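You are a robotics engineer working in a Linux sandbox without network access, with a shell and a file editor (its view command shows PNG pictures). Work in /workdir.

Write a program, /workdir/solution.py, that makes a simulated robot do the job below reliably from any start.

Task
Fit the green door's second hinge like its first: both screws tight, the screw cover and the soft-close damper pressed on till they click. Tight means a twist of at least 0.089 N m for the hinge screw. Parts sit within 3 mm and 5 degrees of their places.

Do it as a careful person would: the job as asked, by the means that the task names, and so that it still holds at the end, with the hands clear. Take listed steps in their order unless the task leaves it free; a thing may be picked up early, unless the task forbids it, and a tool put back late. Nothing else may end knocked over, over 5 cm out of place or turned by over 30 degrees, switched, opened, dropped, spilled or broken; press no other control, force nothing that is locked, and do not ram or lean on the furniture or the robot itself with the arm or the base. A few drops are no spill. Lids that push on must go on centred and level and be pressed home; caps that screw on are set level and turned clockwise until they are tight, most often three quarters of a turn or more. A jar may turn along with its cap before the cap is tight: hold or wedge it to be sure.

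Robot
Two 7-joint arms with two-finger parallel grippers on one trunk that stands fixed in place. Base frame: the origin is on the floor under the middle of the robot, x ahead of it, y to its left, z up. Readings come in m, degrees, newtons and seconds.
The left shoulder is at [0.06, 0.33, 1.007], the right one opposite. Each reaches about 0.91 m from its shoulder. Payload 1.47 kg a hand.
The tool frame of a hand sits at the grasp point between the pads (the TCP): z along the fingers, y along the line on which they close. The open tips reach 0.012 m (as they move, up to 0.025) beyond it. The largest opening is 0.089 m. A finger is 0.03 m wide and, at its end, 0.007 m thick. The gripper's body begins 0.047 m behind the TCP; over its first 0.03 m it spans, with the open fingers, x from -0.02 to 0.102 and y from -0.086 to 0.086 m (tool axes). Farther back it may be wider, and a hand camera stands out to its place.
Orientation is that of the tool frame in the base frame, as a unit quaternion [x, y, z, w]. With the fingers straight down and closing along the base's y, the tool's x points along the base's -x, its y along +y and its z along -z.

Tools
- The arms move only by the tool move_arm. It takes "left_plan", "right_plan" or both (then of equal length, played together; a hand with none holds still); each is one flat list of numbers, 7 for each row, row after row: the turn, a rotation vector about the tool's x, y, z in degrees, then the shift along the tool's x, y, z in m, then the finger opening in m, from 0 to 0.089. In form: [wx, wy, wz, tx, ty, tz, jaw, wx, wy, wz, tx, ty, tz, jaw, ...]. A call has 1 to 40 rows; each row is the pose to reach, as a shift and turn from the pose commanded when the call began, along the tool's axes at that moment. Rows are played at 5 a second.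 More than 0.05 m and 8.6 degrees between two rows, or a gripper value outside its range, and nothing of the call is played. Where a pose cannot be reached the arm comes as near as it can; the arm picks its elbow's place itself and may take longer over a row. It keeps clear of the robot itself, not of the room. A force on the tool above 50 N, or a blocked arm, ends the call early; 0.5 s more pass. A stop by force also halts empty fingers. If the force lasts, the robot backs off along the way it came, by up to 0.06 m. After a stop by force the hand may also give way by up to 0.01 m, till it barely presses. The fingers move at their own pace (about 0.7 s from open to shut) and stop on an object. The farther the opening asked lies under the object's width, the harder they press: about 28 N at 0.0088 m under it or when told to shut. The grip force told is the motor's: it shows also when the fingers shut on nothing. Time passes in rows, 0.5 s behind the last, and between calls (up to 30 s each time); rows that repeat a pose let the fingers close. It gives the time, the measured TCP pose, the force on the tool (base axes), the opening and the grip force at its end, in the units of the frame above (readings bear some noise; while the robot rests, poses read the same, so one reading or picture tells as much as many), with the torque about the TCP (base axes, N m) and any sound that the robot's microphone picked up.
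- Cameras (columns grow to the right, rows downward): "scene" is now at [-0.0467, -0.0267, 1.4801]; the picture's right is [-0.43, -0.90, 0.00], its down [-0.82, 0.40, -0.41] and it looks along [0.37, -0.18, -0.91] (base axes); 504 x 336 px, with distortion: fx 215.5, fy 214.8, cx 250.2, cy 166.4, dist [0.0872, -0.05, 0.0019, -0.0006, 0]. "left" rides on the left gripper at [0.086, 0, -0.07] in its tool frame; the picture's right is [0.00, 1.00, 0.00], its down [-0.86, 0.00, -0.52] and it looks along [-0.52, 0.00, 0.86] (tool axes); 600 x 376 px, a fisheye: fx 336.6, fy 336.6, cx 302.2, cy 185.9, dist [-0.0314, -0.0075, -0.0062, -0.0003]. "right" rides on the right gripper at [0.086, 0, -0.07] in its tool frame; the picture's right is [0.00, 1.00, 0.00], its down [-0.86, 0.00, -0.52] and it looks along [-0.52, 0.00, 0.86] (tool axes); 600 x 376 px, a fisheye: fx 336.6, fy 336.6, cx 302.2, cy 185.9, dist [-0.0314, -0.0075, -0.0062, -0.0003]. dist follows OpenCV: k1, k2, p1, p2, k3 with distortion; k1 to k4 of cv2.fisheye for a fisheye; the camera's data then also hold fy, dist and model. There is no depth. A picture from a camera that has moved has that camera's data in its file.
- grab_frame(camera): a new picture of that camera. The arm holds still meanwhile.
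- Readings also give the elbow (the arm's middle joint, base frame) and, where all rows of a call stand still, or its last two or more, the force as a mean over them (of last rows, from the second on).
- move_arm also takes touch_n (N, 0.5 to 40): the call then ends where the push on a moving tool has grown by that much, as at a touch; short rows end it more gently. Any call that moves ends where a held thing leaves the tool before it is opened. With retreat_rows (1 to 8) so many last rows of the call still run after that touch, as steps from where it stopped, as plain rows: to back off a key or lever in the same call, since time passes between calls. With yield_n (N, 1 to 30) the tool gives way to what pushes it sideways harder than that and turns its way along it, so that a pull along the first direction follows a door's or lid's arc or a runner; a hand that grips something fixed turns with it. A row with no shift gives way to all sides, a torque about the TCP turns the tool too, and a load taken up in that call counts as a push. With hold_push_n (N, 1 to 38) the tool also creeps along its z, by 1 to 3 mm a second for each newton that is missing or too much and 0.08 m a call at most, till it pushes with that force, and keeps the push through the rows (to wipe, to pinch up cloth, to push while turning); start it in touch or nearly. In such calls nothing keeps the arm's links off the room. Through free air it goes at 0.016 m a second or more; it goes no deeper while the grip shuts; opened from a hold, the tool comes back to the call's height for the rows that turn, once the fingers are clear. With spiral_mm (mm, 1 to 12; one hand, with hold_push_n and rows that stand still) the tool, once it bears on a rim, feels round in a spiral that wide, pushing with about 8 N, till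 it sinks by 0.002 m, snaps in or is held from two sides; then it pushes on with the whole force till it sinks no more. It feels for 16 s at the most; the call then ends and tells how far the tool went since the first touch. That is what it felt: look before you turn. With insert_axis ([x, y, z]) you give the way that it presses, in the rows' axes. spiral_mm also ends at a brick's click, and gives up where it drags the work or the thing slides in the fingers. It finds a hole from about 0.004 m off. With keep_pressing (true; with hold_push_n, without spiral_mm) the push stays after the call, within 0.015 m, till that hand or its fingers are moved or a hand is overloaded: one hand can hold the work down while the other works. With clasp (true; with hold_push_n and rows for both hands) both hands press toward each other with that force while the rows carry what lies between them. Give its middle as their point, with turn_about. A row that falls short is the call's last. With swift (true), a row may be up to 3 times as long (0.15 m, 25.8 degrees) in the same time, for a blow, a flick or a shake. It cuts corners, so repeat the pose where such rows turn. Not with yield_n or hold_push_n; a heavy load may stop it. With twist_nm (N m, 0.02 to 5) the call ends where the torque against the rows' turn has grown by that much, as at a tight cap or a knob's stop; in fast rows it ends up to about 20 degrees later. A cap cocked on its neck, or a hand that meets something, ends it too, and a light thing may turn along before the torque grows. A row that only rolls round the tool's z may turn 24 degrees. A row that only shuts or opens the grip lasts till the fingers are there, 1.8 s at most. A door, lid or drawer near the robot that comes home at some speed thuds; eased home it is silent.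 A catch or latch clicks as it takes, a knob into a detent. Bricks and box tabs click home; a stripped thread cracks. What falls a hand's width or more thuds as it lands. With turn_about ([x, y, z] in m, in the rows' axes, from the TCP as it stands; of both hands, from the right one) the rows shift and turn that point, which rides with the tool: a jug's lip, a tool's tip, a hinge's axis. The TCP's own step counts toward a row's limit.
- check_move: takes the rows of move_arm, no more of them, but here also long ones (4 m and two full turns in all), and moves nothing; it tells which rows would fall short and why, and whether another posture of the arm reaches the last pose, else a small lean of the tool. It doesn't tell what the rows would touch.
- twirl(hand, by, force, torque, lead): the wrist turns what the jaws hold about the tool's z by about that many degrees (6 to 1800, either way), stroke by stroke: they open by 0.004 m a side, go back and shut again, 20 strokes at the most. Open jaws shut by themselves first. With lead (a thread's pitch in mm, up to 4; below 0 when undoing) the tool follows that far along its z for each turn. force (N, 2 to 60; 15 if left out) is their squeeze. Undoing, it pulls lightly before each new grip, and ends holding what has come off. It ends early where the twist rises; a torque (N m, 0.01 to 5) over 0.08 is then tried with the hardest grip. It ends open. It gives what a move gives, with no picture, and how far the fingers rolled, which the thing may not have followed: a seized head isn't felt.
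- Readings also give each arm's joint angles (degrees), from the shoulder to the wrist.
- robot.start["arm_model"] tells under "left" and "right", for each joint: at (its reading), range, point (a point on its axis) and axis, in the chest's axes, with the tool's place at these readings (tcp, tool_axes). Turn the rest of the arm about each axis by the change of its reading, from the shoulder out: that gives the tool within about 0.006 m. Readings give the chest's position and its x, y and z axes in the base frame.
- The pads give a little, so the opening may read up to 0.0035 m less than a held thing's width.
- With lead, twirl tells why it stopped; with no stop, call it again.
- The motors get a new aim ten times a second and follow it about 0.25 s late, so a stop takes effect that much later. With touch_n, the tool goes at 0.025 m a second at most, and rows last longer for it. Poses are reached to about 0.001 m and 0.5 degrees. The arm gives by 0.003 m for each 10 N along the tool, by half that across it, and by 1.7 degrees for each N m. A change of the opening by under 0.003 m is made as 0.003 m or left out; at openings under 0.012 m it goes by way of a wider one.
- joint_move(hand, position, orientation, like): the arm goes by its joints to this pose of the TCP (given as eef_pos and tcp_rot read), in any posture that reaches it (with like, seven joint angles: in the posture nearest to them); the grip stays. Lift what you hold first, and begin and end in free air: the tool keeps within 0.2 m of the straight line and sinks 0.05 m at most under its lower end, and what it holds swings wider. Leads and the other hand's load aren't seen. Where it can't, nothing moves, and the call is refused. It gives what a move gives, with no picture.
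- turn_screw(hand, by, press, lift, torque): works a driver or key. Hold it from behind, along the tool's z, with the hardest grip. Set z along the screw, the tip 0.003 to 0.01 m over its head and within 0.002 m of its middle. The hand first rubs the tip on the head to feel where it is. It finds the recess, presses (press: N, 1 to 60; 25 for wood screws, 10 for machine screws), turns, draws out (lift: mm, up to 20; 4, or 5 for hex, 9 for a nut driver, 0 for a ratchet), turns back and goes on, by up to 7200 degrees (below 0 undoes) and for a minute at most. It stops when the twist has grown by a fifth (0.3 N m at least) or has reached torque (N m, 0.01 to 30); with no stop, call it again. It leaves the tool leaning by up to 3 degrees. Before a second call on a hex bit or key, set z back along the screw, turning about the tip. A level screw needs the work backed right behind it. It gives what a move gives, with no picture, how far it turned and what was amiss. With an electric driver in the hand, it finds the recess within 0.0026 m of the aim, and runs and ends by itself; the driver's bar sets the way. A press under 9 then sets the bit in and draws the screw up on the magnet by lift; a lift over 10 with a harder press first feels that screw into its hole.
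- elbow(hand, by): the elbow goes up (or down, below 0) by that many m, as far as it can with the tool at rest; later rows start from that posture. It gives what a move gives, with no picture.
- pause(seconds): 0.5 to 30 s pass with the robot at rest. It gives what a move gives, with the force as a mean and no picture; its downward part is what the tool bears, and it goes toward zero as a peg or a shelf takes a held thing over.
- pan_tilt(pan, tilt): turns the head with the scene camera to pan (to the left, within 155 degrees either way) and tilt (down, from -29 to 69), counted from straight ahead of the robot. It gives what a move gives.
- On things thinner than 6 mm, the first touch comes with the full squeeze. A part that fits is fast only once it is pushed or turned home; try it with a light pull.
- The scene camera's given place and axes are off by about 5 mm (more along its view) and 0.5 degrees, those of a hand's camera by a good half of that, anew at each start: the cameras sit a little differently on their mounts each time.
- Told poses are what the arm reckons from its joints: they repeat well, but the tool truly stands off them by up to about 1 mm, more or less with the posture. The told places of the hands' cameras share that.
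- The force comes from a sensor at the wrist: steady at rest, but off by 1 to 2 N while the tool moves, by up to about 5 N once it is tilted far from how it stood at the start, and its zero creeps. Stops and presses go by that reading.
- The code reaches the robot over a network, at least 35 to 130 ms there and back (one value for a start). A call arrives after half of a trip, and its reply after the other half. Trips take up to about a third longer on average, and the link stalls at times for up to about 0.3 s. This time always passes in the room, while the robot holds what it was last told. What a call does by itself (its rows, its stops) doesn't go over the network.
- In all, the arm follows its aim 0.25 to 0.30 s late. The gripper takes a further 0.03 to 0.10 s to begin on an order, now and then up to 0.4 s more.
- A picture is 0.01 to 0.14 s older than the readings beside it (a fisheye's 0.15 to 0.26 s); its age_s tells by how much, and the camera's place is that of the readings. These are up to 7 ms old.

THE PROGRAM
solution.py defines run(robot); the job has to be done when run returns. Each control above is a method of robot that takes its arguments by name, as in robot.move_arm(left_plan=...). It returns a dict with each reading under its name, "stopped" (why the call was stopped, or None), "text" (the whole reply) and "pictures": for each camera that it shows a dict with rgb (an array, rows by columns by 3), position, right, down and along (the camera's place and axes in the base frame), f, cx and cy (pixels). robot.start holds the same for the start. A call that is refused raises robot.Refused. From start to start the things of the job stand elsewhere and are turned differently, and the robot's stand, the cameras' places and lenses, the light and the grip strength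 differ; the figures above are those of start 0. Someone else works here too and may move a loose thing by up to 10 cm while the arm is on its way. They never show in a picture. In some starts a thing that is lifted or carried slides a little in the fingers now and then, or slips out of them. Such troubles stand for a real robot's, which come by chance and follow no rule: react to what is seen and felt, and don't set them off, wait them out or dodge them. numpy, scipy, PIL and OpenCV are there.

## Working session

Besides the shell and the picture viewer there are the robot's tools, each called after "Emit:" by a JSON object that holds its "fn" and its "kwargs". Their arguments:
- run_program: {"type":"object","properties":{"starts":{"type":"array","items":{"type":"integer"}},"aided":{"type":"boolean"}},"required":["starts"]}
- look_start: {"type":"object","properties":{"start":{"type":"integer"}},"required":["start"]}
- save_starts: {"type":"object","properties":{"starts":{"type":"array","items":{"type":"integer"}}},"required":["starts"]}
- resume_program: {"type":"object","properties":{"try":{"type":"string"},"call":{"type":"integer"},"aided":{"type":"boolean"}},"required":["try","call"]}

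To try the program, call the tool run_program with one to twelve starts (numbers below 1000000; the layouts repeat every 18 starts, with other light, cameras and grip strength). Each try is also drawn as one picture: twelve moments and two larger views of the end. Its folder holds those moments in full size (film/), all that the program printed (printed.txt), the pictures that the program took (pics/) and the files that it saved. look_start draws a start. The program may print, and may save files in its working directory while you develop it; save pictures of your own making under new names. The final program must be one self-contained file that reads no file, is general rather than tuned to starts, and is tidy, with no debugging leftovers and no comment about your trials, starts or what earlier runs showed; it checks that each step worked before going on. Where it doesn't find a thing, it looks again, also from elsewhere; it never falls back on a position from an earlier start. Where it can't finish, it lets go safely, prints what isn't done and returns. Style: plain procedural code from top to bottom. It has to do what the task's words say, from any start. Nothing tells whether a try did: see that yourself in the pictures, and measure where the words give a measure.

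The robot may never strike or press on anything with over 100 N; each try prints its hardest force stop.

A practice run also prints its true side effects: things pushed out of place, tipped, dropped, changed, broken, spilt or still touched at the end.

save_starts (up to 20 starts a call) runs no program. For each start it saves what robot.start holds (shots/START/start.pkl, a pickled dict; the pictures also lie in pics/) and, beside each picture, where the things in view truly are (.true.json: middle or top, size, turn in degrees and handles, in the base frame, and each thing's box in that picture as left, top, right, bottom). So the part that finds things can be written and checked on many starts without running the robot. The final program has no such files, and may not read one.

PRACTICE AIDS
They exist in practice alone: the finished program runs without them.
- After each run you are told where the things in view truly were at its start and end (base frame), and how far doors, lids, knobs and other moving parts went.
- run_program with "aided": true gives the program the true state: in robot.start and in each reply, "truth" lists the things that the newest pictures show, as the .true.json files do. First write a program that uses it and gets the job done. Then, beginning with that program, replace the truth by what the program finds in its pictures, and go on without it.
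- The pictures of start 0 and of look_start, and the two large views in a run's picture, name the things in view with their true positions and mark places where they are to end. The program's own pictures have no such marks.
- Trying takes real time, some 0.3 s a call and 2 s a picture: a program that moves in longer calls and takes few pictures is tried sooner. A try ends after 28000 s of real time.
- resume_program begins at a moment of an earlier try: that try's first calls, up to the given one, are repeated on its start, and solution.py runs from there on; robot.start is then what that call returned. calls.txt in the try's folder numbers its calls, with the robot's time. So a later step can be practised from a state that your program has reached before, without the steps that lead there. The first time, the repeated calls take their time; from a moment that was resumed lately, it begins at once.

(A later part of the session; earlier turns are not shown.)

```bash
cd /workdir; cat src/70_steps.py src/90_run.py
```

```text
# ---------------------------------------------------------------- bringing a held part to its seat

# Sideways offsets (mm) at which a part is tried where it does not go in at once.
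PECKS = [(0, 0)] + [(radius * np.cos(np.radians(a)), radius * np.sin(np.radians(a)))
                    for radius, angles in ((0.7, (180, 300, 60, 240, 0, 120)), (1.4, (90, 270, 210, 30, 330, 150))) for a in angles]


def see_held(view):
    """Measures how the held part sits in the fingers, also where it has slid or turned between them."""
    hand = view["hand"]
    name, grip = STATE["held"][hand]
    across, pads = np.abs(grip[1, :3]), shift(z=0.015)
    pose, share = fit_pose(SHAPES[name], [view], view["tool"] @ grip, np.r_[1.2 - 0.5 * across, 0.4 + 0.3 * across])
    if share < 0.6:
        guesses = [view["tool"] @ pads @ shift(x * MM, 0, z * MM) @ turn("y", degrees) @ inv(pads) @ grip
                   for x in (0, -3, 3, -6, 6) for z in (0, -3, 3, 6) for degrees in (0, -8, 8, -16, 16)]
        slid = best_fit(SHAPES[name], [view], guesses, np.r_[1.5 - 0.8 * across, 0.5 + 2.5 * across])
        print("   slid?", round(share, 2), round(slid[1], 2), show(inv(view["tool"] @ grip) @ slid[0]))
        if slid[1] > share + 0.18:
            pose, share = slid
    print("held", name, round(share, 2), show(inv(view["tool"] @ grip) @ pose))
    if share < LIKELY:
        raise Setback(f"the {name} does not sit right in the fingers")
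    STATE["held"][hand] = (name, inv(view["tool"]) @ pose)
    view["held"] = [STATE["held"][hand]]


def see_fixed(name, view):
    """Measures the door, the driver's block or the seated hinge again, as this hand's camera sees it from here.
    Until a screw is tight, the weight of the hinge's arm may tip it in its bore."""
    known, rim = STATE["things"][name], shift(x=-0.018)
    loose = name == "hinge" and not STATE["tight"]
    guesses = [known @ rim @ turn("y", -degrees) @ inv(rim) for degrees in ((0, 2, 4, 6) if loose else (0,))]
    pose, share = best_fit(SHAPES[name], [view], guesses, (1.5, 1.5, 0.4, 0.05, 1.0 if loose else 0.05, 0.7))
    print("fixed", name, round(share, 2), show(inv(known) @ pose))
    if share < LIKELY:
        raise Setback(f"the {name} is not where it should be")
    return pose


def tool_for(hand, pose):
    """The tool pose that puts the held part at this pose."""
    return pose @ inv(STATE["held"][hand][1])


def hover(robot, hand, seat, work, back, up):
    """Shows the held part and the work to the hand's camera in one picture. Returns the seat as it is seen there."""
    tool = tool_for(hand, seat)
    travel(robot, hand, shift(*(-back * unit(tool[:3, 0] * [1, 1, 0]) + [0, 0, up])) @ tool)
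    view = look(robot, hand)
    see_held(view)
    return see_fixed(work, view) @ inv(STATE["things"][work]) @ seat


def peck(robot, hand, seat, clear, entered, touch, stride=0.004):
    """Lowers the held part from `clear` above its seat until it gets within `entered` of it, trying beside where it does not."""
    for x, y in PECKS:
        goal = shift(x * MM, y * MM) @ tool_for(hand, seat)
        arrive(robot, hand, shift(z=clear) @ goal, rest=2)
        left = feel_down(robot, hand, goal, touch, stride=stride)
        print("peck", x, y, round(left * 1000, 1), show(inv(seat) @ tool_pose(hand) @ STATE["held"][hand][1]))
        if left < entered:
            return
        arrive(robot, hand, at_height(tool_pose(hand), goal[2, 3] + clear))
    raise Setback(f"the {STATE['held'][hand][0]} does not go in")


# ---------------------------------------------------------------- the hinge

def clear_hinge_place(robot):
    """Moves the parts away that the fitted hinge would put out of reach."""
    for name in LOOSE_PARTS[1:]:
        now, later = (grip_options(name, STATE["things"][name], things)
                      for things in (others_than(name), with_hinge_fitted(others_than(name))))
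        if now and (not later or later[0]["cost"] > now[0]["cost"] + 2):
            lay_down(robot, take(robot, name)["hand"])


def seat_hinge(robot):
    things, hand = STATE["things"], fetch(robot, "hinge")
    seat = hover(robot, hand, things["door"], "door", 0.03, 0.035)
    peck(robot, hand, seat, 0.016, 0.005, 2.5)
    let_go(robot, hand)
    things["hinge"] = seat
    error = inv(seat) @ see_fixed("hinge", look(robot, hand))
    if np.linalg.norm(error[:2, 3]) > 0.002 or error[2, 3] > 0.003 or abs(heading(error[:3, 0])) > 2:
        raise Setback("the hinge does not sit right in its bore")
    things["hinge"] = things["door"]
    STATE["fitted"].add("hinge")


# ---------------------------------------------------------------- starting the screws by hand

HEAD_GRIP = shift(z=tip_reach(0.009) - 0.0015) @ turn("y", -90)


def stood_up(screw, facing):
    """A screw at the same place with its point straight down, turned as a hand with this facing holds it."""
    return upright(screw[:3, 3], facing) @ turn("y", -90)


def take_by_head(robot, name, screw, facing, screens):
    """The right hand takes a screw that stands head up, as deep as there is room for the fingers."""
    screw = stood_up(screw, facing)
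    travel(robot, "right", shift(z=0.02) @ screw @ inv(HEAD_GRIP), 0.0125)
    view = {**look(robot, "right"), "screens": screens}
    guesses = [screw @ shift(0, y * MM, z * MM) for y in (0, -1.5, 1.5) for z in (0, -1.5, 1.5)]
    seen, share = best_fit(SCREW, [view], guesses, (0.5, 1.5, 1.5, 0.01, 1, 1), (3, 2, 1.5, 1))
    print("offered", round(share, 2), show(inv(screw) @ seen))
    if share < LIKELY:
        raise Setback(f"the head of the {name} is not to be seen")
    goal = stood_up(seen, facing) @ inv(HEAD_GRIP)
    arrive(robot, "right", shift(z=0.007) @ goal, rest=2)
    move(robot, "right", goal, stride=0.001, touch_n=1.5)
    if STATE["reading"]["stopped"]:
        goal = at_height(goal, tool_pose("right")[2, 3] + 0.0008)
        arrive(robot, "right", shift(z=0.003) @ goal, goal, stride=0.002, rest=2)
    grasp(robot, "right", name, HEAD_GRIP, 0.009)


def way_round_hinges(start, place):
    """The stops of a carry onto the door that keeps a screw, should it fall, out of the nooks under the hinges' arms."""
    door, ways = STATE["things"]["door"], [[place]]
    hinges = {"hinge": door, "fittings": door}
    for x, y in ((-0.11, 0.08), (0.06, -0.06), (0.06, 0.22)):
        spot = apply(door, [x, y, 0.055])
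        share = 1 / (1 + np.linalg.norm(place[:3, 3] - spot) / np.linalg.norm(spot - start[:3, 3]))
        stop = upright(spot, facing_of(start) + share * swing("left", start, place))
        ways += [[stop, place]] * int(room_at(apply(stop, hand_points(0.004))) > 0.012)

    def worth(way):
        path = np.vstack([np.linspace(a[:3, 3], b[:3, 3], 20) for a, b in zip([start] + way, way)])
        length = np.linalg.norm(np.diff(path, axis=0), axis=1).sum()
        return min(room_at(path * [1, 1, 0] + [0, 0, door[2, 3] + 0.01], hinges), 0.035) - 0.1 * length

    return max(ways, key=worth)


def hand_over(robot):
    """Low over the door's bare face, the left hand tilts its screw head up, and the right hand takes it over."""
    place = upright(apply(STATE["things"]["door"], [0.07, 0.06, 0.055]), -95)
    for stop in way_round_hinges(tool_pose("left"), place):
        travel(robot, "left", stop)
    arrive(robot, "left", place @ turn("y", 77.5), rest=2)
    see_held(look(robot, "left"))
    name, grip = STATE["held"]["left"]
    screw = tool_pose("left") @ grip
    level = Rotation.align_vectors([[0, 0, -1.0]], [screw[:3, 0]])[0].as_matrix()
    arrive(robot, "left", tool_for("left", frame(screw[:3, 3], level @ screw[:3, :3])))
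    take_by_head(robot, name, tool_pose("left") @ grip, facing_of(place), [(finger_boxes(opening("left")), tool_pose("left"))])
    del STATE["held"]["left"]
    set_jaw(robot, "left", 0.02)
    arrive(robot, "right", shift(z=0.02) @ tool_pose("right"))
    park(robot, "left")


def is_fast(robot):
    """Takes the started screw by its head again and pulls lightly."""
    set_jaw(robot, "right", 0.0)
    before, start = STATE["reading"]["right_force"][2], STATE["aim"]["right"]
    pull = before - play(robot, "right", [shift(z=0.0018) @ start] * 3)["right_force"][2]
    print("pull", pull)
    play(robot, "right", [start] * 2)
    return pull > 1.8


def start_screw(robot, k):
    """Stands a screw in its hole and gives it the first turns with the fingers."""
    things, name = STATE["things"], SCREWS[k]
    hole = things["hinge"] @ HOLES[k]
    if things[name][2, 0] < -0.8:
        give_way_to(robot, "right")
        take_by_head(robot, name, things[name], 100, [])
        arrive(robot, "right", shift(z=0.012) @ tool_pose("right"))
    else:
        fetch(robot, name)
        hand_over(robot)
    for _ in range(3):
        seat = hover(robot, "right", stood_up(shift(z=0.012) @ hole, 100), "hinge", 0.0, 0.012)
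        seat = stood_up(shift(*apply(seat, [0.012, 0, 0]) + [0, 0, 0.012]), 100)
        point = apply(STATE["held"]["right"][1], [0.012, 0, 0])
        STATE["held"]["right"] = (name, shift(*point) @ turn("y", -90) @ shift(x=-0.012))
        # The flange beside the hole is touched first, to know what depth counts as in the hole.
        flange = shift(*things["hinge"][:3, 1] * (0.006, -0.006)[k]) @ tool_for("right", seat)
        arrive(robot, "right", shift(z=0.004) @ flange)
        level = feel_down(robot, "right", flange, 1.5, 0.003, 0.001)
        print("flange", level)
        arrive(robot, "right", shift(z=level + 0.003) @ flange)
        peck(robot, "right", shift(z=level - 0.003) @ seat, 0.0055, 0.0017, 1.5, 0.001)
        play(robot, "right", [STATE["aim"]["right"]] * 10, hold_push_n=3)
        note(robot.twirl(hand="right", by=540, lead=1.8, force=15), "right")
        if is_fast(robot):
            STATE["held"]["right"] = (name, shift(z=point[2] - 0.012) @ turn("y", -90))
            STATE["fitted"].add(name)
            return let_go(robot, "right")
    raise Setback(f"the {name} does not take")


# ---------------------------------------------------------------- the driver

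TIGHT = 0.089


def take_driver(robot):
    things, grip = STATE["things"], shift(z=0.18) @ FLIP
    give_way_to(robot, "right")
    travel(robot, "right", things["driver"] @ shift(z=0.09) @ grip, 0.07)
    view, turns = look(robot, "right"), (0, 12, -12)
    pose, share = best_fit(DRIVER, [view], [things["driver"] @ turn("z", a) for a in turns], (1, 1, 0.3, 0.6, 0.6, 3))
    print("driver", share, show(pose))
    if share < SURE:
        del things["driver"]
        raise Setback("the driver is not where it was")
    arrive(robot, "right", shift(z=0.075) @ pose @ grip)
    if feel_down(robot, "right", pose @ grip, 4, 0.0) > 0.003:
        raise Setback("the fingers met something on their way to the driver")
    grasp(robot, "right", "driver", grip, 0.042)
    arrive(robot, "right", STATE["aim"]["right"] @ shift(z=-0.08), stride=0.01)


def twist_held(robot, idle):
    """With the bit in the recess, turns the wrist on a little. Returns the twist that the screw withstands."""
    start = STATE["aim"]["right"]
    for degrees in (3, 6, 9, 12, 15):
        twist = play(robot, "right", [start @ turn("z", degrees)] * 4, hold_push_n=3)["right_wrist_torque"][2] - idle
        if twist > TIGHT + 0.03:
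            break
    play(robot, "right", [start] * 2)
    return twist


def tighten(robot, k):
    """Drives a started screw home with the electric driver and measures its twist."""
    things, name = STATE["things"], SCREWS[k]
    if "right" not in STATE["held"]:
        take_driver(robot)
    for x, y in PECKS[:6]:
        head = shift(*things[name][:3, 3] + [2 * x * MM, 2 * y * MM, 0.004]) @ turn("z", 0)
        travel(robot, "right", tool_for("right", shift(z=0.025) @ head))
        see_held(look(robot, "right"))
        arrive(robot, "right", tool_for("right", shift(z=0.005) @ head), rest=2)
        idle = STATE["reading"]["right_wrist_torque"][2]
        note(robot.turn_screw(hand="right", by=3600, press=20, lift=4), "right")
        check_hold("right")
        tip = (tool_pose("right") @ STATE["held"]["right"][1])[2, 3]
        things[name] = at_height(things[name], min(things[name][2, 3], tip))
        print("tip", tip - things["door"][2, 3], STATE["reading"]["stopped"], T(robot, "hinge screw"))
        tight = tip < things["door"][2, 3] + 0.0045 and twist_held(robot, idle) > TIGHT
        arrive(robot, "right", shift(z=0.025) @ STATE["aim"]["right"], stride=0.01)
        if tight:
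            return STATE["tight"].add(name)
    raise Setback(f"the {name} does not get tight")


def put_driver_back(robot):
    if "right" in STATE["held"]:
        seat = hover(robot, "right", STATE["things"]["tool block"] @ shift(z=-0.064), "tool block", 0.015, 0.08)
        peck(robot, "right", seat, 0.07, 0.004, 4)
        let_go(robot, "right", 0.028, 0.09)


# ---------------------------------------------------------------- the cover and the damper

def clicks(robot, hand, forces):
    """Presses down harder and harder until something has clicked."""
    for force in forces:
        if "snap" not in STATE["heard"] and "click" not in STATE["heard"]:
            play(robot, hand, [STATE["aim"][hand]] * 8, hold_push_n=force)
    return "snap" in STATE["heard"] or "click" in STATE["heard"]


def press_with_tips(robot, hand, name, seat):
    """Presses on a part from above with the shut fingers. Tells whether it clicked."""
    top = upright(apply(seat, [0, 0, SHAPES[name]["boxes"][0, 1, 2] + tip_reach(0.0)]), facing_of(tool_pose(hand)))
    set_jaw(robot, hand, 0.0)
    arrive(robot, hand, shift(z=0.012) @ top)
    feel_down(robot, hand, top, 2.5, stride=0.002)
    clicked = clicks(robot, hand, (12, 22, 32))
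    arrive(robot, hand, shift(z=0.03) @ top, stride=0.01)
    return clicked


def press_on(robot, name):
    """Sets the cover or the damper on the hinge, feels it into place and presses until it clicks."""
    hand = fetch(robot, name)
    place = min(seats_of(name), key=lambda seat: strain(hand, tool_for(hand, seat)))
    for x in (0, -1.2, 1.2, 0):
        seat = hover(robot, hand, place, "hinge", 0.02, 0.03)
        goal, STATE["heard"] = tool_for(hand, seat @ shift(x=x * MM)), ""
        arrive(robot, hand, shift(z=0.015) @ goal, rest=2)
        if feel_down(robot, hand, goal, 2.5, stride=0.002) > 0.0028:
            print("first touch", tool_pose(hand)[2, 3] - goal[2, 3])
            play(robot, hand, [STATE["aim"][hand]] * 5, hold_push_n=10, spiral_mm=3, insert_axis=(-goal[2, :3]).tolist())
        print("rests", tool_pose(hand)[2, 3] - goal[2, 3])
        if tool_pose(hand)[2, 3] < goal[2, 3] + 0.0036:
            clicked = clicks(robot, hand, (10, 16, 22))
            let_go(robot, hand)
            if clicked or press_with_tips(robot, hand, name, seat):
                STATE["things"][name] = place
                return STATE["fitted"].add(name)
            break
        arrive(robot, hand, shift(z=0.02) @ goal, stride=0.005)
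    raise Setback(f"the {name} does not click")


def look_over(robot):
    """Looks from two sides whether the hinge, the cover and the damper sit in their places."""
    things = STATE["things"]
    views = look_round(robot, (("right", -0.03, -0.02, 60), ("right", -0.06, 0.0, -10)), things["door"][:2, 3], 0.87)
    for name in SEATS:
        pose, share = fit_pose(SHAPES[name], views, things[name], (1.5, 1.5, 1.5, 1, 1, 2))
        error = inv(things[name]) @ pose
        print("final", name, round(share, 2), show(error))
        if share < LIKELY or np.linalg.norm(error[:3, 3]) > 0.003 or angle_of(error) > 5:
            raise Setback(f"the {name} is not seen in its place")


# ---------------------------------------------------------------- the job

STEPS = [("find the things", survey),
         ("clear the hinge's place", clear_hinge_place),
         ("seat the hinge", seat_hinge),
         ("start the first screw", lambda robot: start_screw(robot, 0)),
         ("start the second screw", lambda robot: start_screw(robot, 1)),
         ("tighten the first screw", lambda robot: tighten(robot, 0)),
         ("tighten the second screw", lambda robot: tighten(robot, 1)),
         ("put the driver back", put_driver_back),
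         ("press the cover on", lambda robot: press_on(robot, "cover")),
         ("press the damper on", lambda robot: press_on(robot, "damper")),
         ("look the hinge over", look_over)]


def free_hands(robot):
    """Lays down what the hands still hold and takes them out of the way."""
    for hand in ("right", "left"):
        if hand in STATE["held"] and opening(hand) < 0.0015:
            del STATE["held"][hand]
        if hand in STATE["held"]:
            STATE["width"][hand] = opening(hand)
        else:
            park(robot, hand)
    for hand, (name, _) in list(STATE["held"].items()):
        if name == "driver":
            put_driver_back(robot)
        else:
            lay_down(robot, hand)
        park(robot, hand)


def recover(robot):
    """After a setback: empties the hands and finds out anew where the loose things are."""
    note(robot.pause(seconds=1.0), *HANDS)
    free_hands(robot)
    if "tool block" in STATE["things"]:
        if "driver" not in STATE["things"]:
            find_driver(robot, look_round(robot, HIGH_LOOKS, (0.0, 0.0), CRUISE))
        if loose_parts():
            find_parts(robot, loose_parts())


def work(robot, steps):
    """Does the steps in their order, each until it is done or the same trouble keeps coming back.
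    Returns the titles of those that are not done."""
    for index, (title, step) in enumerate(steps):
        troubles = []
        while True:
            try:
                if troubles:
                    recover(robot)
                step(robot)
                break
            except (Setback, robot.Refused) as trouble:
                say(f"{title}: {trouble}")
                troubles.append(str(trouble))
                if len(troubles) == 30 or (troubles.count(str(trouble)) == 4 and not isinstance(trouble, Slip)):
                    return [title for title, _ in steps[index:]]
    return []


def run(robot):
    STATE.update({"jaw": dict.fromkeys(HANDS, OPEN), "mount": dict.fromkeys(HANDS, NOMINAL_MOUNT), "aim": {}, "heard": "",
                  "things": {}, "held": {}, "width": {}, "fitted": set(), "tight": set()})
    note(robot.start, *HANDS)
    undone = work(robot, STEPS)
    undone += work(robot, [("take the hands away", free_hands)])
    say("Not done: " + "; ".join(undone) if undone else "Done: the hinge is fitted.")
```

```bash
cd /workdir; python3 dev/st.py 43; cat dev/log.py; cat dev/tr.sh; cat dev/lib.py; ls dev
```

```text
4 |0 |1 !the second screw has slipped in the left hand! |1 !the second screw has slipped in the left hand! |1 |2 pk1(0.2) |3 !the first screw has slipped in the left hand! |3 pk1(0.4) pull3.6 |4 pk1(0.5) pull5.4 |5 tip3.4 |6 tip3.7 |7 pk1(1.1) |8 SPIRAL4.4 rest1.9 snap |9 held(damper 0.54 1.7) SPIRAL2.9 rest3.2 snap |10 Done: th ex 8
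5 |0 |1 |2 pk6(3.6) |3 pk1(-0.8) pull5.3 |4 held(second 0.65 2.8) pk3(1.0) pull5.3 |5 tip7.5 held(driver 0.81 9.5) tip4.1 |6 tip3.8 |7 pk13(6.9) !the driver does not go in! held(driver 0.84 5.4) pk2(1.4) |7 |8 !the cover has slipped in the right hand! !not to be seen: cover! !not to be seen: cover! !not to be seen: cover! !not to be seen: cover! Not done ex 8
9 |0 |1 |2 pk2(-1.3) |3 !the first screw has slipped in the left hand! |3 held(first 0.66 3.4) offered(0.38 0.38) !the fingers did not get the first screw! |3 held(first 0.69 2.4) pk1(0.7) pull2.6 |4 pk1(0.6) pull5.3 |5 tip2.4 |6 tip2.5 |7 held(driver 0.67 2.6) pk1(1.8) |8 !the cover has slipped in the left hand! |8 rest0.9 snap |9 rest2.6 snap |10 Done: th ex 9
11 |0 |1 |2 pk1(0.2) |3 SHORT SHORT !the first screw cannot be found steadily! SHORT |3 SHORT !the first screw has slipped in the left hand! SHORT |3 THUD !the first screw has slipped in the left hand! |3 !the first screw has slipped in the left hand! |3 !there is no room to get at the first screw! |3 !there is no room to get at the first screw! |3 !there is no room to get at the first screw! |3 !there is no room to get at the first screw! Not done ex 8
12 |0 |1 |2 !the hinge has slipped in the left hand! |2 pk2(0.0) |3 held(first 0.38 0.5) pk2(0.6) pull6.0 |4 pk4(0.8) pull5.4 |5 held(driver 0.75 1.8) tip3.2 |6 tip2.5 |7 held(driver 0.67 1.8) pk1(1.7) |8 !there is no room to take the cover! |8 !there is no room to take the cover! |8 !there is no room to take the cover! |8 !there is no room to take the cover! Not done ex 9
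26 |0 |1 |2 pk5(4.9) fixed(hinge 0.15) !the hinge is not where it should be! |2 !there is no room to take the hinge! |2 !there is no room to take the hinge! |2 !there is no room to take the hinge! |2 !there is no room to take the hinge! Not done ex 8
27 |0 |1 |2 pk1(1.2) |3 !the first screw cannot be found steadily! |3 !the fingers met something on their way to the ! |3 !the first screw has slipped in the right hand! |3 pk1(0.6) pull5.0 |4 !the fingers met something on their way to the ! |4 !the second screw cannot be found steadily! |4 !the second screw cannot be found steadily! |4 !the second screw cannot be found steadily! |4 !the fingers met something on their way to the ! |4 !the second screw has slipped in the left hand! |4 !the fingers met something on their way to the ! |4 pk3(1.2) pull2.8 |5 tip3.5 |6 tip3.6 |7 pk1(0.2) |8 rest1.1 snap |9 rest1.8 snap |10 Done: th ex 9
29 |0 |1 |2 pk1(0.6) |3 held(first 0.63 1.9) pk1(0.7) pull3.0 |4 pk2(1.3) pull5.2 |5 tip2.9 |6 tip3.2 |7 pk1(0.1) |8 SPIRAL4.8 rest2.5 snap |9 rest2.4 snap |10 Done: th ex 8
30 |0 |1 |2 pk2(1.0) |3 !the first screw has slipped in the left hand! |3 !the first screw has slipped in the right hand! |3 pk1(0.8) pull6.4 |4 pk1(-0.0) pull5.1 |5 held(driver 0.72 1.7) tip2.5 |6 tip3.1 |7 fixed(tool 0.20) !the tool block is not where it should be! fixed(tool 0.20) !the tool block is not where it should be! fixed(tool 0.20) !the tool block is not where it should be! fixed(tool 0.17) !the tool block is not where it should be! fixed(tool 0.19) !the tool block is not where it should be! fixed(tool 0.19) !the tool block is not where it should be! fixed(tool 0.19) !the tool block is not where it should be! fixed(tool 0.21) !the tool block is not where it should be! Not done ex 9
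33 |0 |1 |2 pk1(0.7) |3 pk1(0.6) pull5.6 |4 pk1(0.3) pull2.6 |5 tip3.1 |6 tip2.7 |7 pk1(0.0) |8 SPIRAL5.1 rest2.2 snap |9 rest2.0 snap |10 Done: th ex 3

# ---- dev logging
import pickle, time, copy, base64, traceback
LOG=[]; STATES={}; RESUME=None; AFTER=None; LAST=None
np.set_printoptions(precision=4,suppress=True,linewidth=200)
OUT=open('trace.txt','w')
import builtins
def print(*a,**k): builtins.print(*a,file=OUT,flush=True)
def say(*a): builtins.print(*a); print(*a)
def show(p): return np.r_[p[:3,3]*1000,Rotation.from_matrix(p[:3,:3]).as_euler('ZYX',degrees=True)].round(2)
def snap(): return copy.deepcopy({k:v for k,v in STATE.items() if k!='reading'})
class Logged:
    def __init__(s,robot,verbose=1): s.r=robot; s.start=robot.start; s.Refused=robot.Refused; s.n=0; s.verbose=verbose; s.truth=robot.start.get('truth'); s.tag=''
    def __getattr__(s,name):
        f=getattr(s.r,name)
        def g(**k):
            STATES.setdefault(s.n,snap())
            r=f(**k); s.n+=1
            if r.get('truth'): s.truth=r['truth']
            if name=='grab_frame':
                h=k['camera']
                LOG.append(dict(pic=r['pictures'][h],hand=h,tool=tool_pose(h) if h!='scene' else None,jaw=opening(h) if h!='scene' else 0,truth=r.get('truth'),call=s.n,tag=s.tag,
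                   tools={x:tool_pose(x) for x in SHOULDER},jaws={x:opening(x) for x in SHOULDER},state=snap()))
                if s.verbose: print('#%d pic %d %s %s'%(s.n,len(LOG)-1,h,s.tag))
            elif s.verbose:
                hs=[h for h in SHOULDER if h+'_plan' in k or k.get('hand')==h] or ['right']
                o={a:b for a,b in k.items() if not a.endswith('_plan') and a not in('orientation','like','position','hand')}
                if name=='check_move': print('#%d check'%s.n,r['text']); return r
                for h in hs:
                    p=frame(r[h+'_eef_pos'],Rotation.from_quat(r[h+'_tcp_rot']).as_matrix())
                    print('#%d t%.0f %s%s %s p%s f%.0f tilt%.1f F%s T%s jaw%.1f g%.0f q%s e%s %s'%(s.n,r['t'],'' if name=='move_arm' else name+' ',h[0],o or '',(p[:3,3]*1000).round(1),facing_of(p),tilt_of(p),np.round(r[h+'_force'],1),np.round(r[h+'_wrist_torque'],2),r[h+'_gripper_width']*1000,r[h+'_grip_force'],np.round(r[h+'_joint angles']).astype(int),np.round(np.array(r[h+'_elbow'])*100).astype(int),(r['stopped'] or '').replace('the force on the tool changed by as much','TOUCH')[:120 if 'by as much' not in (r['stopped'] or '') else 36]))
                extra={a:b for a,b in r.items() if not a.startswith(('left_','right_','chest','head')) and a not in('t','text','pictures','truth','stopped') and 'joints allow' not in a and 'hardest press' not in a and not a.startswith('stop')}
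                if extra: print('    ',extra)
            return r
        return g
def dump(): pickle.dump(LOG,open('log.pkl','wb')); pickle.dump(STATES,open('states.pkl','wb'))
def T(robot,name):
    return [(np.round(np.array(t['centre'])*1000,1).tolist(),t.get('tilt'),t.get('yaw')) for t in robot.truth or [] if t['name']==name]
def true_hinge(t): return shift(*t['centre'])@turn('z',t['yaw'])@turn('x',t['tilt'])@shift(0,.0267,-.0045)@turn('z',90)
_run=run
def _marked(k,title,step):
    def g(robot):
        STATE['step']=k; STATES[robot.n]=snap(); print('== step %d %s at call %d'%(k,title,robot.n)); return step(robot)
    return title,g
def run(robot):
    robot=Logged(robot); STEPS[:]=[_marked(k,*s) for k,s in enumerate(STEPS)][:LAST]
    try:
        if RESUME:
            robot.n,st=pickle.loads(base64.b64decode(RESUME)); STATE.update({'heard':'','fitted':set(),'tight':set()}); STATE.update(st); had='aim' in STATE; STATE.setdefault('aim',{}); note(robot.start,*(() if had else HANDS))
            if AFTER: AFTER(robot)
            else: work(robot,STEPS[st['step']:])
        else: _run(robot)
        STATE['step']=STATE.get('step',0)+1
    except Exception: print(traceback.format_exc()); say(traceback.format_exc()[-200:])
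    finally: STATES[robot.n]=snap(); say('== end at call',robot.n,'t',STATE['reading']['t']); dump()
#!/bin/bash
# tr.sh RUN START [from to]: trace; without range only the non-move lines
f=/workdir/runs/$(printf %03d $1)_start$2/trace.txt
if [ -z "$3" ]; then awk '/^#/{n=$1; if ($0~/limit|left the tool|blocked|short/) print; next} {print n, $0}' $f | grep -v "fingers rolled\|stops so far" | sed -E 's/ +/ /g' | cut -c1-150
else awk -v a=$3 -v b=$4 '/^#/{n=substr($1,2)+0} n>=a&&n<=b' $f | grep -v "stops so far" | sed -E "s/ +/ /g; s/stopped in row [0-9]+ \((left|right) hand\): //; s/\{'touch_n': ([0-9.]+)\}/tn\1/; s/\{'hold_push_n': ([0-9.]+)\}/push\1/" | cut -c1-170; fi
import glob,pickle,sys
exec(''.join(open(f).read() for f in sorted(glob.glob('/workdir/src/*.py'))))
from scipy.optimize import least_squares
import geo
from geo import sheet
np.set_printoptions(precision=4,suppress=True,linewidth=200)
STATE.update(mount={'left':NOMINAL_MOUNT,'right':NOMINAL_MOUNT},things={},held={},bench=.74,**{'false screws':[]})
def old_mount(x): return frame(geo.MOUNT_P+x[:3],geo.MOUNT_R@Rotation.from_rotvec(x[3:6]).as_matrix())
def old_views(run,x,name):
    L=pickle.load(open(f'/workdir/runs/{run}/log.pkl','rb')); STATE['mount'][name]=old_mount(x)
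    return [make_view(l['cam'],name,frame(l['p'],l['R']),l['jaw']) for l in L]
def overlay(shape,pose,view,size=360,pad=12,title='',gamma=.7):
    e=visible_edges(shape,pose,view); uv=project(view,apply(pose,e[:,:3] if len(e)>3 else shape['edges'][:,:3]))
    c=(uv.min(0)+uv.max(0))/2; w=min(600,(uv.max(0)-uv.min(0)).max()+2*pad); k=size/w
    M=np.array([[k,0,size/2-c[0]*k],[0,k,size/2-c[1]*k]]); t=cv2.warpAffine((255*(view['rgb'][:,:,::-1]/255.)**gamma).astype(np.uint8),M,(size,size),flags=cv2.INTER_CUBIC)
    if len(e)>3:
        for u,v in uv@M[:,:2].T+M[:,2]: cv2.circle(t,(int(u*16),int(v*16)),14,(0,0,255),-1,cv2.LINE_AA,4)
    cv2.putText(t,title,(2,12),0,.42,(0,255,255),1); return t
def fit_dims(make,d0,groups,iters=(5,3,2,2,1.5,1.5),sig=1.5,free=(5,5,5,5,5,5)):
    """groups: list of [views,pose]; d0: dict of dims"""
    keys=list(d0); d=np.array([d0[k] for k in keys],float); D0=d.copy(); n=len(d)
    for reach in iters:
        sh=make(**dict(zip(keys,d))); J=[];G=[];W=[]
        for gi,(views,pose) in enumerate(groups):
            for v in views:
                eye=apply(inv(pose),lens_pose(v)[:3,3])
                def alle(s):
                    parts=[s['edges']]
                    for a,b,r in s['rods']:
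                        a,b=np.array(a,float),np.array(b,float); q=unit(np.cross(b-a,eye/MM-(a+b)/2))*r
                        parts+=[line(a+sd*q,b+sd*q,spacing=1.0) for sd in(1,-1)]
                    return np.vstack(parts)
                A=alle(sh); e=visible_edges(sh,pose,v)
                if len(e)<4: continue
                idx=np.array([np.argmin(np.abs(A[:,:6]-r[:6]).sum(1)) for r in e])
                il=inv(lens_pose(v))@pose; px,al,nr=edge_normals(v,il,e); g,c=nearest_edges(v,px,al,nr,reach)
                j=np.zeros((len(e),n+6*len(groups)))
                for k in range(n):
                    for h in(1e-4,-1e-4):
                        dd=d.copy(); dd[k]+=h; B=alle(make(**dict(zip(keys,dd))))
                        if len(B)==len(A): j[:,k]=((to_pixels(v,apply(il,B[idx,:3]))-px)*nr).sum(1)/h; break
                for k in range(6): j[:,n+6*gi+k]=((to_pixels(v,apply(il@SMALL_STEPS[k],e[:,:3]))-px)*nr).sum(1)/1e-5
                J.append(j);G.append(g);W.append(c*e[:,6])
        J=np.vstack(J);G=np.concatenate(G);W=np.concatenate(W); s=np.zeros(J.shape[1])
        pr=np.r_[np.full(n,sig**-2.),np.tile((np.maximum(free,1e-4)*np.repeat([MM,np.pi/180],3))**-2,len(groups))]
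        for _ in range(6):
            t=W/(1+((G-J@s)/(.35*reach))**2)**1.5; s=np.linalg.solve(J.T@(J*t[:,None])+np.diag(pr),J.T@(t*G)-np.r_[(d-D0)*sig**-2,np.zeros(6*len(groups))])
        d+=s[:n]
        for gi,g in enumerate(groups): g[1]=g[1]@nudge(s[n+6*gi:n+6*gi+6])
    print({k:round(float(x),2) for k,x in zip(keys,d)},'med',np.median(np.abs(G-J@s)[W>.3]))
    return make(**dict(zip(keys,d)))
def show(p): return np.r_[p[:3,3]*1000,Rotation.from_matrix(p[:3,:3]).as_euler('ZYX',degrees=True)].round(2)
survey_=survey
def survey(s): return load(6 if s<9 else 7,s)
def load(run,start='*'):
    f=glob.glob(f'/workdir/runs/{int(run):03d}_start{start}/log.pkl')[0]
    L=pickle.load(open(f,'rb')); V=[]
    for l in L:
        v=make_view(l['pic'],l['hand'],l['tool'],l['jaw']); v.update({k:l[k] for k in l if k not in('pic',)}); V.append(v)
    return V
def thumb(v,sc=.6,title=''):
    t=cv2.resize(v['rgb'][:,:,::-1],None,fx=sc,fy=sc,interpolation=cv2.INTER_AREA if sc<1 else cv2.INTER_CUBIC); cv2.putText(t,title,(2,12),0,.42,(0,255,255),1); return t


def edge_normals(view, in_lens, edges):
    pixels = to_pixels(view, apply(in_lens, edges[:, :3]))
    along = unit(to_pixels(view, apply(in_lens, edges[:, :3] + 0.0005 * edges[:, 3:6])) - pixels)
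    return pixels, along, np.c_[-along[:, 1], along[:, 0]]
SMALL_STEPS = [nudge(1e-5 * np.eye(6)[k]) for k in range(6)]
def cal(s):
    m,D=pickle.load(open('/workdir/dev/cal.pkl','rb'))[s]; STATE['mount']=dict(m); return survey(s),D
def truths(V):
    out={}
    for v in V:
        for t in v['truth'] or []:
            L=out.setdefault(t['name'],[])
            if not any(np.linalg.norm(np.subtract(t['centre'],u['centre']))<.003 for u in L): L.append(t)
    return out
def crop(v,p,half,size=250,title='',gamma=.7):
    u,w=project(v,np.array(p,float)); k=size/(2*half); M=np.array([[k,0,size/2-u*k],[0,k,size/2-w*k]])
    t=cv2.warpAffine((255*(v['rgb'][:,:,::-1]/255.)**gamma).astype(np.uint8),M,(size,size),flags=cv2.INTER_CUBIC); cv2.putText(t,title,(2,12),0,.42,(0,255,255),1); return t

def behind_fingers(view, points, g=0.0008):
    return hidden_by(grown(finger_boxes(view["jaw"]),g), apply(inv(view["tool"]), points), STATE["mount"][view["hand"]][:3, 3])
def world(s):
    STATE['things']=dict(pickle.load(open('/workdir/dev/world.pkl','rb'))[s]); STATE['bench']=STATE['things']['door'][2,3]-.022; return STATE['things']
ba1.py
ba2.py
base.py
build.sh
c.py
cal.pkl
crop.py
d1.py
d2.py
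d3.py
dots.pkl
e1.py
ed.py
ex1.py
ex2.py
ex3.py
ex4.py
ex5.py
ex6.py
ex7.py
ex8.py
f1.py
f2.py
g1.py
g10.py
g2.py
g3.py
g4.py
g5.py
g6.py
g7.py
g8.py
g9.py
geo.py
h1.py
k2.py
k3.py
k4.py
k5.py
kin.py
lib.py
lm.py
log.py
m1.py
m2.py
m3.py
m4.py
mk.py
mont.py
o1.py
o2.py
p.py
pin.py
pin2.py
q1.py
q2.py
q3.py
q4.py
r1.py
r2.py
r3.py
r4.py
r5.py
r6.py
r7.py
r8.py
s1.py
s2.py
s3.py
s4.py
s5.py
s6.py
slip.py
st.py
t.py
tr.sh
v.py
world.pkl
x003_cam.npy
x003_tool.npy
x004.npy
x_pin.py
x_rec.py
```

```bash
cd /workdir; cat dev/slip.py; python3 dev/slip.py 43 | head -70; dev/tr.sh 43 30 | tail -32
```

```text
import re,glob,sys
for run in sys.argv[1:]:
  for f in sorted(glob.glob('/workdir/runs/%03d_start*/trace.txt'%int(run)),key=lambda x:int(re.search(r'start(\d+)',x).group(1))):
    L=open(f).read().split('\n'); s=re.search(r'start(\d+)',f).group(1)
    for i,l in enumerate(L):
        if 'slipped' in l:
            j=i
            while "'touch_n'" not in L[j]: j-=1
            print('--',run,s,l[-45:])
            for m in L[j:i]:
                m=re.sub(r' +',' ',m); m=re.sub(r' T\[.*?\]','',m); m=re.sub(r' q\[.*?\] e\[.*?\]','',m); m=re.sub(r"\{'touch_n': (.*?)\}",r'tn\1',m); m=re.sub(r'stopped in row (\d+) \(\w+ hand\)',r'row\1',m)
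                print('  ',m[:130])
            k=[m for m in L[i:i+60] if m.startswith('found') and 'screw' in m][:2]
            print('   ',' | '.join(re.sub(r' +',' ',m[6:12]+m[m.index('0.7')+0:])[:5]+re.sub(r' +',' ',m[m.index('['):])[:32] for m in k if '[' in m and '0.7' in m))
-- 43 4 the second screw has slipped in the left hand
   #65 t126 l tn2.5 p[366. -24.2 765.1] f-121 tilt0.1 F[ 0.2 -0.2 1.2] jaw13.9 g0 row7: TOUCH 
   #66 t128 l {'hold_push_n': 3.5} p[366.1 -24.3 765. ] f-121 tilt0.1 F[-0.4 0.3 3.2] jaw13.9 g0 
   #67 t130 l p[366.2 -24.4 764.9] f-121 tilt0.1 F[-0.1 0.1 2.9] jaw4.0 g25 
   #68 t130 l p[365.9 -24.5 775.1] f-121 tilt0.1 F[0.2 0. 0.1] jaw0.0 g21 row2: the held thing left the tool; the commanded pose is n
    
-- 43 4 the second screw has slipped in the left hand
   #95 t183 l tn2.5 p[366.6 -24.6 765.6] f-122 tilt0.3 F[0.2 0. 0.7] jaw13.5 g0 row7: TOUCH 
   #96 t185 l {'hold_push_n': 3.5} p[366.6 -24.7 765.6] f-122 tilt0.3 F[-0.4 0.7 2.7] jaw13.5 g1 
   #97 t186 l p[366.6 -24.8 765.3] f-122 tilt0.3 F[ 0. -0.1 2.5] jaw4.0 g24 
   #98 t187 l p[366.5 -24.4 775.1] f-122 tilt0.2 F[ 0.3 -0.1 0.2] jaw0.0 g22 row2: the held thing left the tool; the commanded pose i
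    
-- 43 4  the first screw has slipped in the left hand
   #157 t292 l tn2.5 p[286. 16.8 765.4] f-60 tilt0.3 F[ 0.1 -0.1 0.9] jaw13.5 g0 row7: TOUCH 
   #158 t294 l {'hold_push_n': 3.5} p[286. 16.8 765.3] f-60 tilt0.3 F[-0.4 0.6 3. ] jaw13.5 g0 
   #159 t295 l p[286.2 16.6 764.9] f-60 tilt0.3 F[ 0.7 -0.3 1.3] jaw4.0 g24 
   #160 t296 l p[286.1 17.2 775.4] f-60 tilt0.3 F[ 0.1 -0.2 -0.2] jaw4.0 g25 
   #161 t298 l p[405.5 9.7 817. ] f-81 tilt0.4 F[ 0.3 -0.3 -0.3] jaw0.0 g22 row6: the held thing left the tool; the commanded pose is
    
-- 43 5 r on: the cover has slipped in the right hand
   #333 t707 r tn2.5 p[272.3 160.9 762.3] f102 tilt0.2 F[-0.4 -0.1 0.8] jaw75.5 g0 
   #334 t708 r p[272.3 160.9 762.3] f102 tilt0.2 F[-0.3 -0.3 0.8] jaw61.9 g26 
   #335 t709 r p[271.9 161.1 774.3] f102 tilt0.2 F[-0.2 -0.3 0.4] jaw61.9 g26 
   #336 t711 r p[322.8 77.7 827.7] f62 tilt0.1 F[-0.6 -0.4 1.3] jaw0.0 g19 row8: the held thing left the tool; the commanded pose is 
    
-- 43 9  the first screw has slipped in the left hand
   #75 t144 l tn2.5 p[ 390.1 -170.5 765.5] f-33 tilt0.6 F[ 0.2 -0.4 0.5] jaw14.4 g0 row7: TOUCH 
   #76 t146 l {'hold_push_n': 3.5} p[ 390.1 -170.6 765.4] f-33 tilt0.6 F[-1. 1.3 3.7] jaw14.4 g0 
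   #77 t147 l p[ 390.2 -171. 765.1] f-33 tilt0.6 F[0.8 0.3 3.7] jaw3.9 g25 
   #78 t148 l p[ 389.2 -170.5 775.4] f-33 tilt0.5 F[-0.2 -0.5 -0.1] jaw3.9 g26 
   #79 t150 l p[ 389.5 -170.8 905.5] f-33 tilt0.6 F[-0.3 -0.6 -0.1] jaw0.0 g23 row5: the held thing left the tool; the commanded pose
    
-- 43 9 er on: the cover has slipped in the left hand
   #286 t622 l tn2.5 p[418.1 219. 770.3] f-107 tilt11.4 F[-0.1 0.2 0. ] jaw30.0 g0 
   #287 t623 l p[418. 219. 770.4] f-107 tilt11.4 F[-0.1 0.3 0.2] jaw16.8 g28 
   #288 t624 l p[417.8 219.1 782.1] f-107 tilt11.4 F[-0.1 0.2 -0.3] jaw0.0 g23 row2: the held thing left the tool; the commanded pose
    
-- 43 11  the first screw has slipped in the left hand
   #151 t279 l tn2.5 p[ 359.2 -296.9 765.5] f-4 tilt0.9 F[0.2 0.4 0.8] jaw14.1 g0 row7: TOUCH 
   #152 t280 l {'hold_push_n': 3.5} p[ 359.2 -297. 765.4] f-4 tilt0.7 F[-0.1 0.3 3.1] jaw14.1 g0 
   #153 t282 l p[ 359. -297.5 764.9] f-4 tilt0.6 F[ 0. -0.7 3.7] jaw4.1 g25 
   #154 t283 l p[ 358.6 -297.2 774.8] f-4 tilt0.8 F[ 0.1 -0.5 0.1] jaw4.1 g26 
   #155 t285 l p[ 359.1 -297. 930. ] f-4 tilt0.8 F[0.2 0. 0.1] jaw0.0 g23 row5: the held thing left the tool; the commanded pose is n
    
-- 43 11  the first screw has slipped in the left hand
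   #182 t336 l tn2.5 p[ 266.6 -235.9 765.3] f34 tilt0.8 F[0.2 0.2 0.5] jaw13.7 g0 row7: TOUCH 
   #183 t338 l {'hold_push_n': 3.5} p[ 266.7 -236.2 765.2] f34 tilt0.6 F[0.1 0.8 3.6] jaw13.7 g0 
   #184 t339 l p[ 267.1 -236.9 764.8] f34 tilt0.4 F[ 0.6 -0.8 2.2] jaw4.1 g26 
   #185 t340 l p[ 266.3 -236.6 775.1] f34 tilt0.6 F[ 0. -0.4 0.1] jaw4.1 g26 
   #186 t344 l p[ 451.9 -128.3 936.1] f-43 tilt0.3 F[-0.3 0. 0. ] jaw0.0 g23 row15: the held thing left the tool; the commanded pose 
    {'heard': 'thud'}
    
-- 43 11  the first screw has slipped in the left hand
   #237 t448 l tn2.5 p[ 310.1 -273.8 765.5] f-39 tilt0.7 F[0.3 0. 0.6] jaw14.4 g0 row7: TOUCH 
   #238 t450 l {'hold_push_n': 3.5} p[ 310. -274. 765.5] f-39 tilt0.7 F[-0.2 1.2 3.6] jaw14.1 g0 
   #239 t451 l p[ 309.4 -274.8 765. ] f-39 tilt0.6 F[-0.7 -0.8 2.8] jaw4.1 g25 
   #240 t452 l p[ 309.4 -273.9 774.4] f-39 tilt0.7 F[0.1 0.1 0.3] jaw4.1 g26 
   #241 t453 l p[ 309.5 -275. 777.7] f-39 tilt0.7 F[-0.1 -0.1 -0.1] jaw4.1 g26 
   #242 t454 l p[ 307.5 -144.7 816.8] f-54 tilt0.6 F[0.1 0.1 0. ] jaw0.0 g22 row5: the held thing left the tool; the commanded pose i
    
-- 43 12 hinge: the hinge has slipped in the left hand
   #128 t281 l tn2.5 p[ 326.1 -280.1 786.4] f-170 tilt7.7 F[-0.1 -0.1 0. ] jaw29.6 g0 
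   #129 t282 l p[ 326.6 -279.9 786.7] f-170 tilt7.8 F[-0.1 -0.2 0.1] jaw16.0 g28 
   #130 t283 l p[ 326.5 -279.7 799.3] f-170 tilt7.8 F[-0.1 0.1 0.2] jaw16.0 g0 
   #131 t284 l p[ 326.2 -279. 829.6] f-170 tilt7.8 F[-0.2 -0.2 -0.1] jaw0.0 g23 row2: the held thing left the tool; the commanded pos
    
-- 43 27 the first screw has slipped in the right hand
   #170 t316 r tn1.5 p[529.9 -69.7 853.9] f-95 tilt0.2 F[0.3 0. 0.1] jaw12.4 g0 
   #171 t317 r p[530.1 -69.7 853.9] f-95 tilt0.2 F[1.2 0.2 0.1] jaw8.8 g28 
   #172 t318 l p[533.8 -44.9 815.7] f-95 tilt77.2 F[-0.2 -0.2 -0.3] jaw20.0 g0 
#247 tip 0.0024994869373479167 the twist has grown [([424.0, -128.0, 760.0], 0, -163.0), ([424.0, -83.0, 767.0], 0, 85.0)]
#250 == step 6 tighten the second screw at call 250
#252 held driver 0.78 [ 0.25 0.23 0.67 -0. -0.13 0.05]
#254 {'heard': 'click', 'turned': 0.0}
#254 tip 0.003062517447223634 the twist has grown [([424.0, -128.0, 760.0], 0, -163.0), ([424.0, -83.0, 760.0], 0, 152.0)]
#258 == step 7 put the driver back at call 258
#260 held driver 0.79 [ 0.29 -0.28 0.5 -0.06 -0.05 -0.1 ]
#260 fixed tool block 0.2 [-0.01 0.82 -0. -0.04 -0. -0. ]
#260 put the driver back: the tool block is not where it should be
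#263 held driver 0.8 [ 0.08 -0.07 0.09 -0.04 -0.03 -0.03]
#263 fixed tool block 0.2 [ 0.5 1.26 -0.01 -0.05 -0. -0. ]
#263 put the driver back: the tool block is not where it should be
#266 held driver 0.79 [ 0.09 -0.01 0.05 -0.05 -0.02 -0.01]
#266 fixed tool block 0.2 [ 0.53 0.42 -0.01 -0. -0. -0. ]
#266 put the driver back: the tool block is not where it should be
#269 held driver 0.8 [ 0.01 0.02 -0.01 -0.02 -0.01 0.01]
#269 fixed tool block 0.17 [ 0.28 0.39 -0.01 -0.03 0. -0. ]
#269 put the driver back: the tool block is not where it should be
#271 held driver 0.81 [ 0.03 0.02 0.03 -0.02 -0.01 0.01]
#271 fixed tool block 0.19 [ 0.44 0.51 0. -0.01 -0. 0. ]
#271 take the hands away: the tool block is not where it should be
#274 held driver 0.8 [-0.02 0.05 0.04 -0.02 0.01 0.01]
#274 fixed tool block 0.19 [-0.21 0.38 0. -0.02 0. -0. ]
#274 take the hands away: the tool block is not where it should be
#277 held driver 0.79 [ 0.07 -0.05 0. -0.04 -0.02 -0.02]
#277 fixed tool block 0.19 [-0.14 0.72 0. 0.01 0. -0. ]
#277 take the hands away: the tool block is not where it should be
#280 held driver 0.79 [ 0.04 0.01 0.02 -0.04 -0.01 0. ]
#280 fixed tool block 0.21 [ 0.63 1.24 -0.01 -0.04 -0. -0. ]
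#280 take the hands away: the tool block is not where it should be
#280 Not done: put the driver back; press the cover on; press the damper on; look the hinge over; take the hands away
#280 == end at call 280 t 601.1
```

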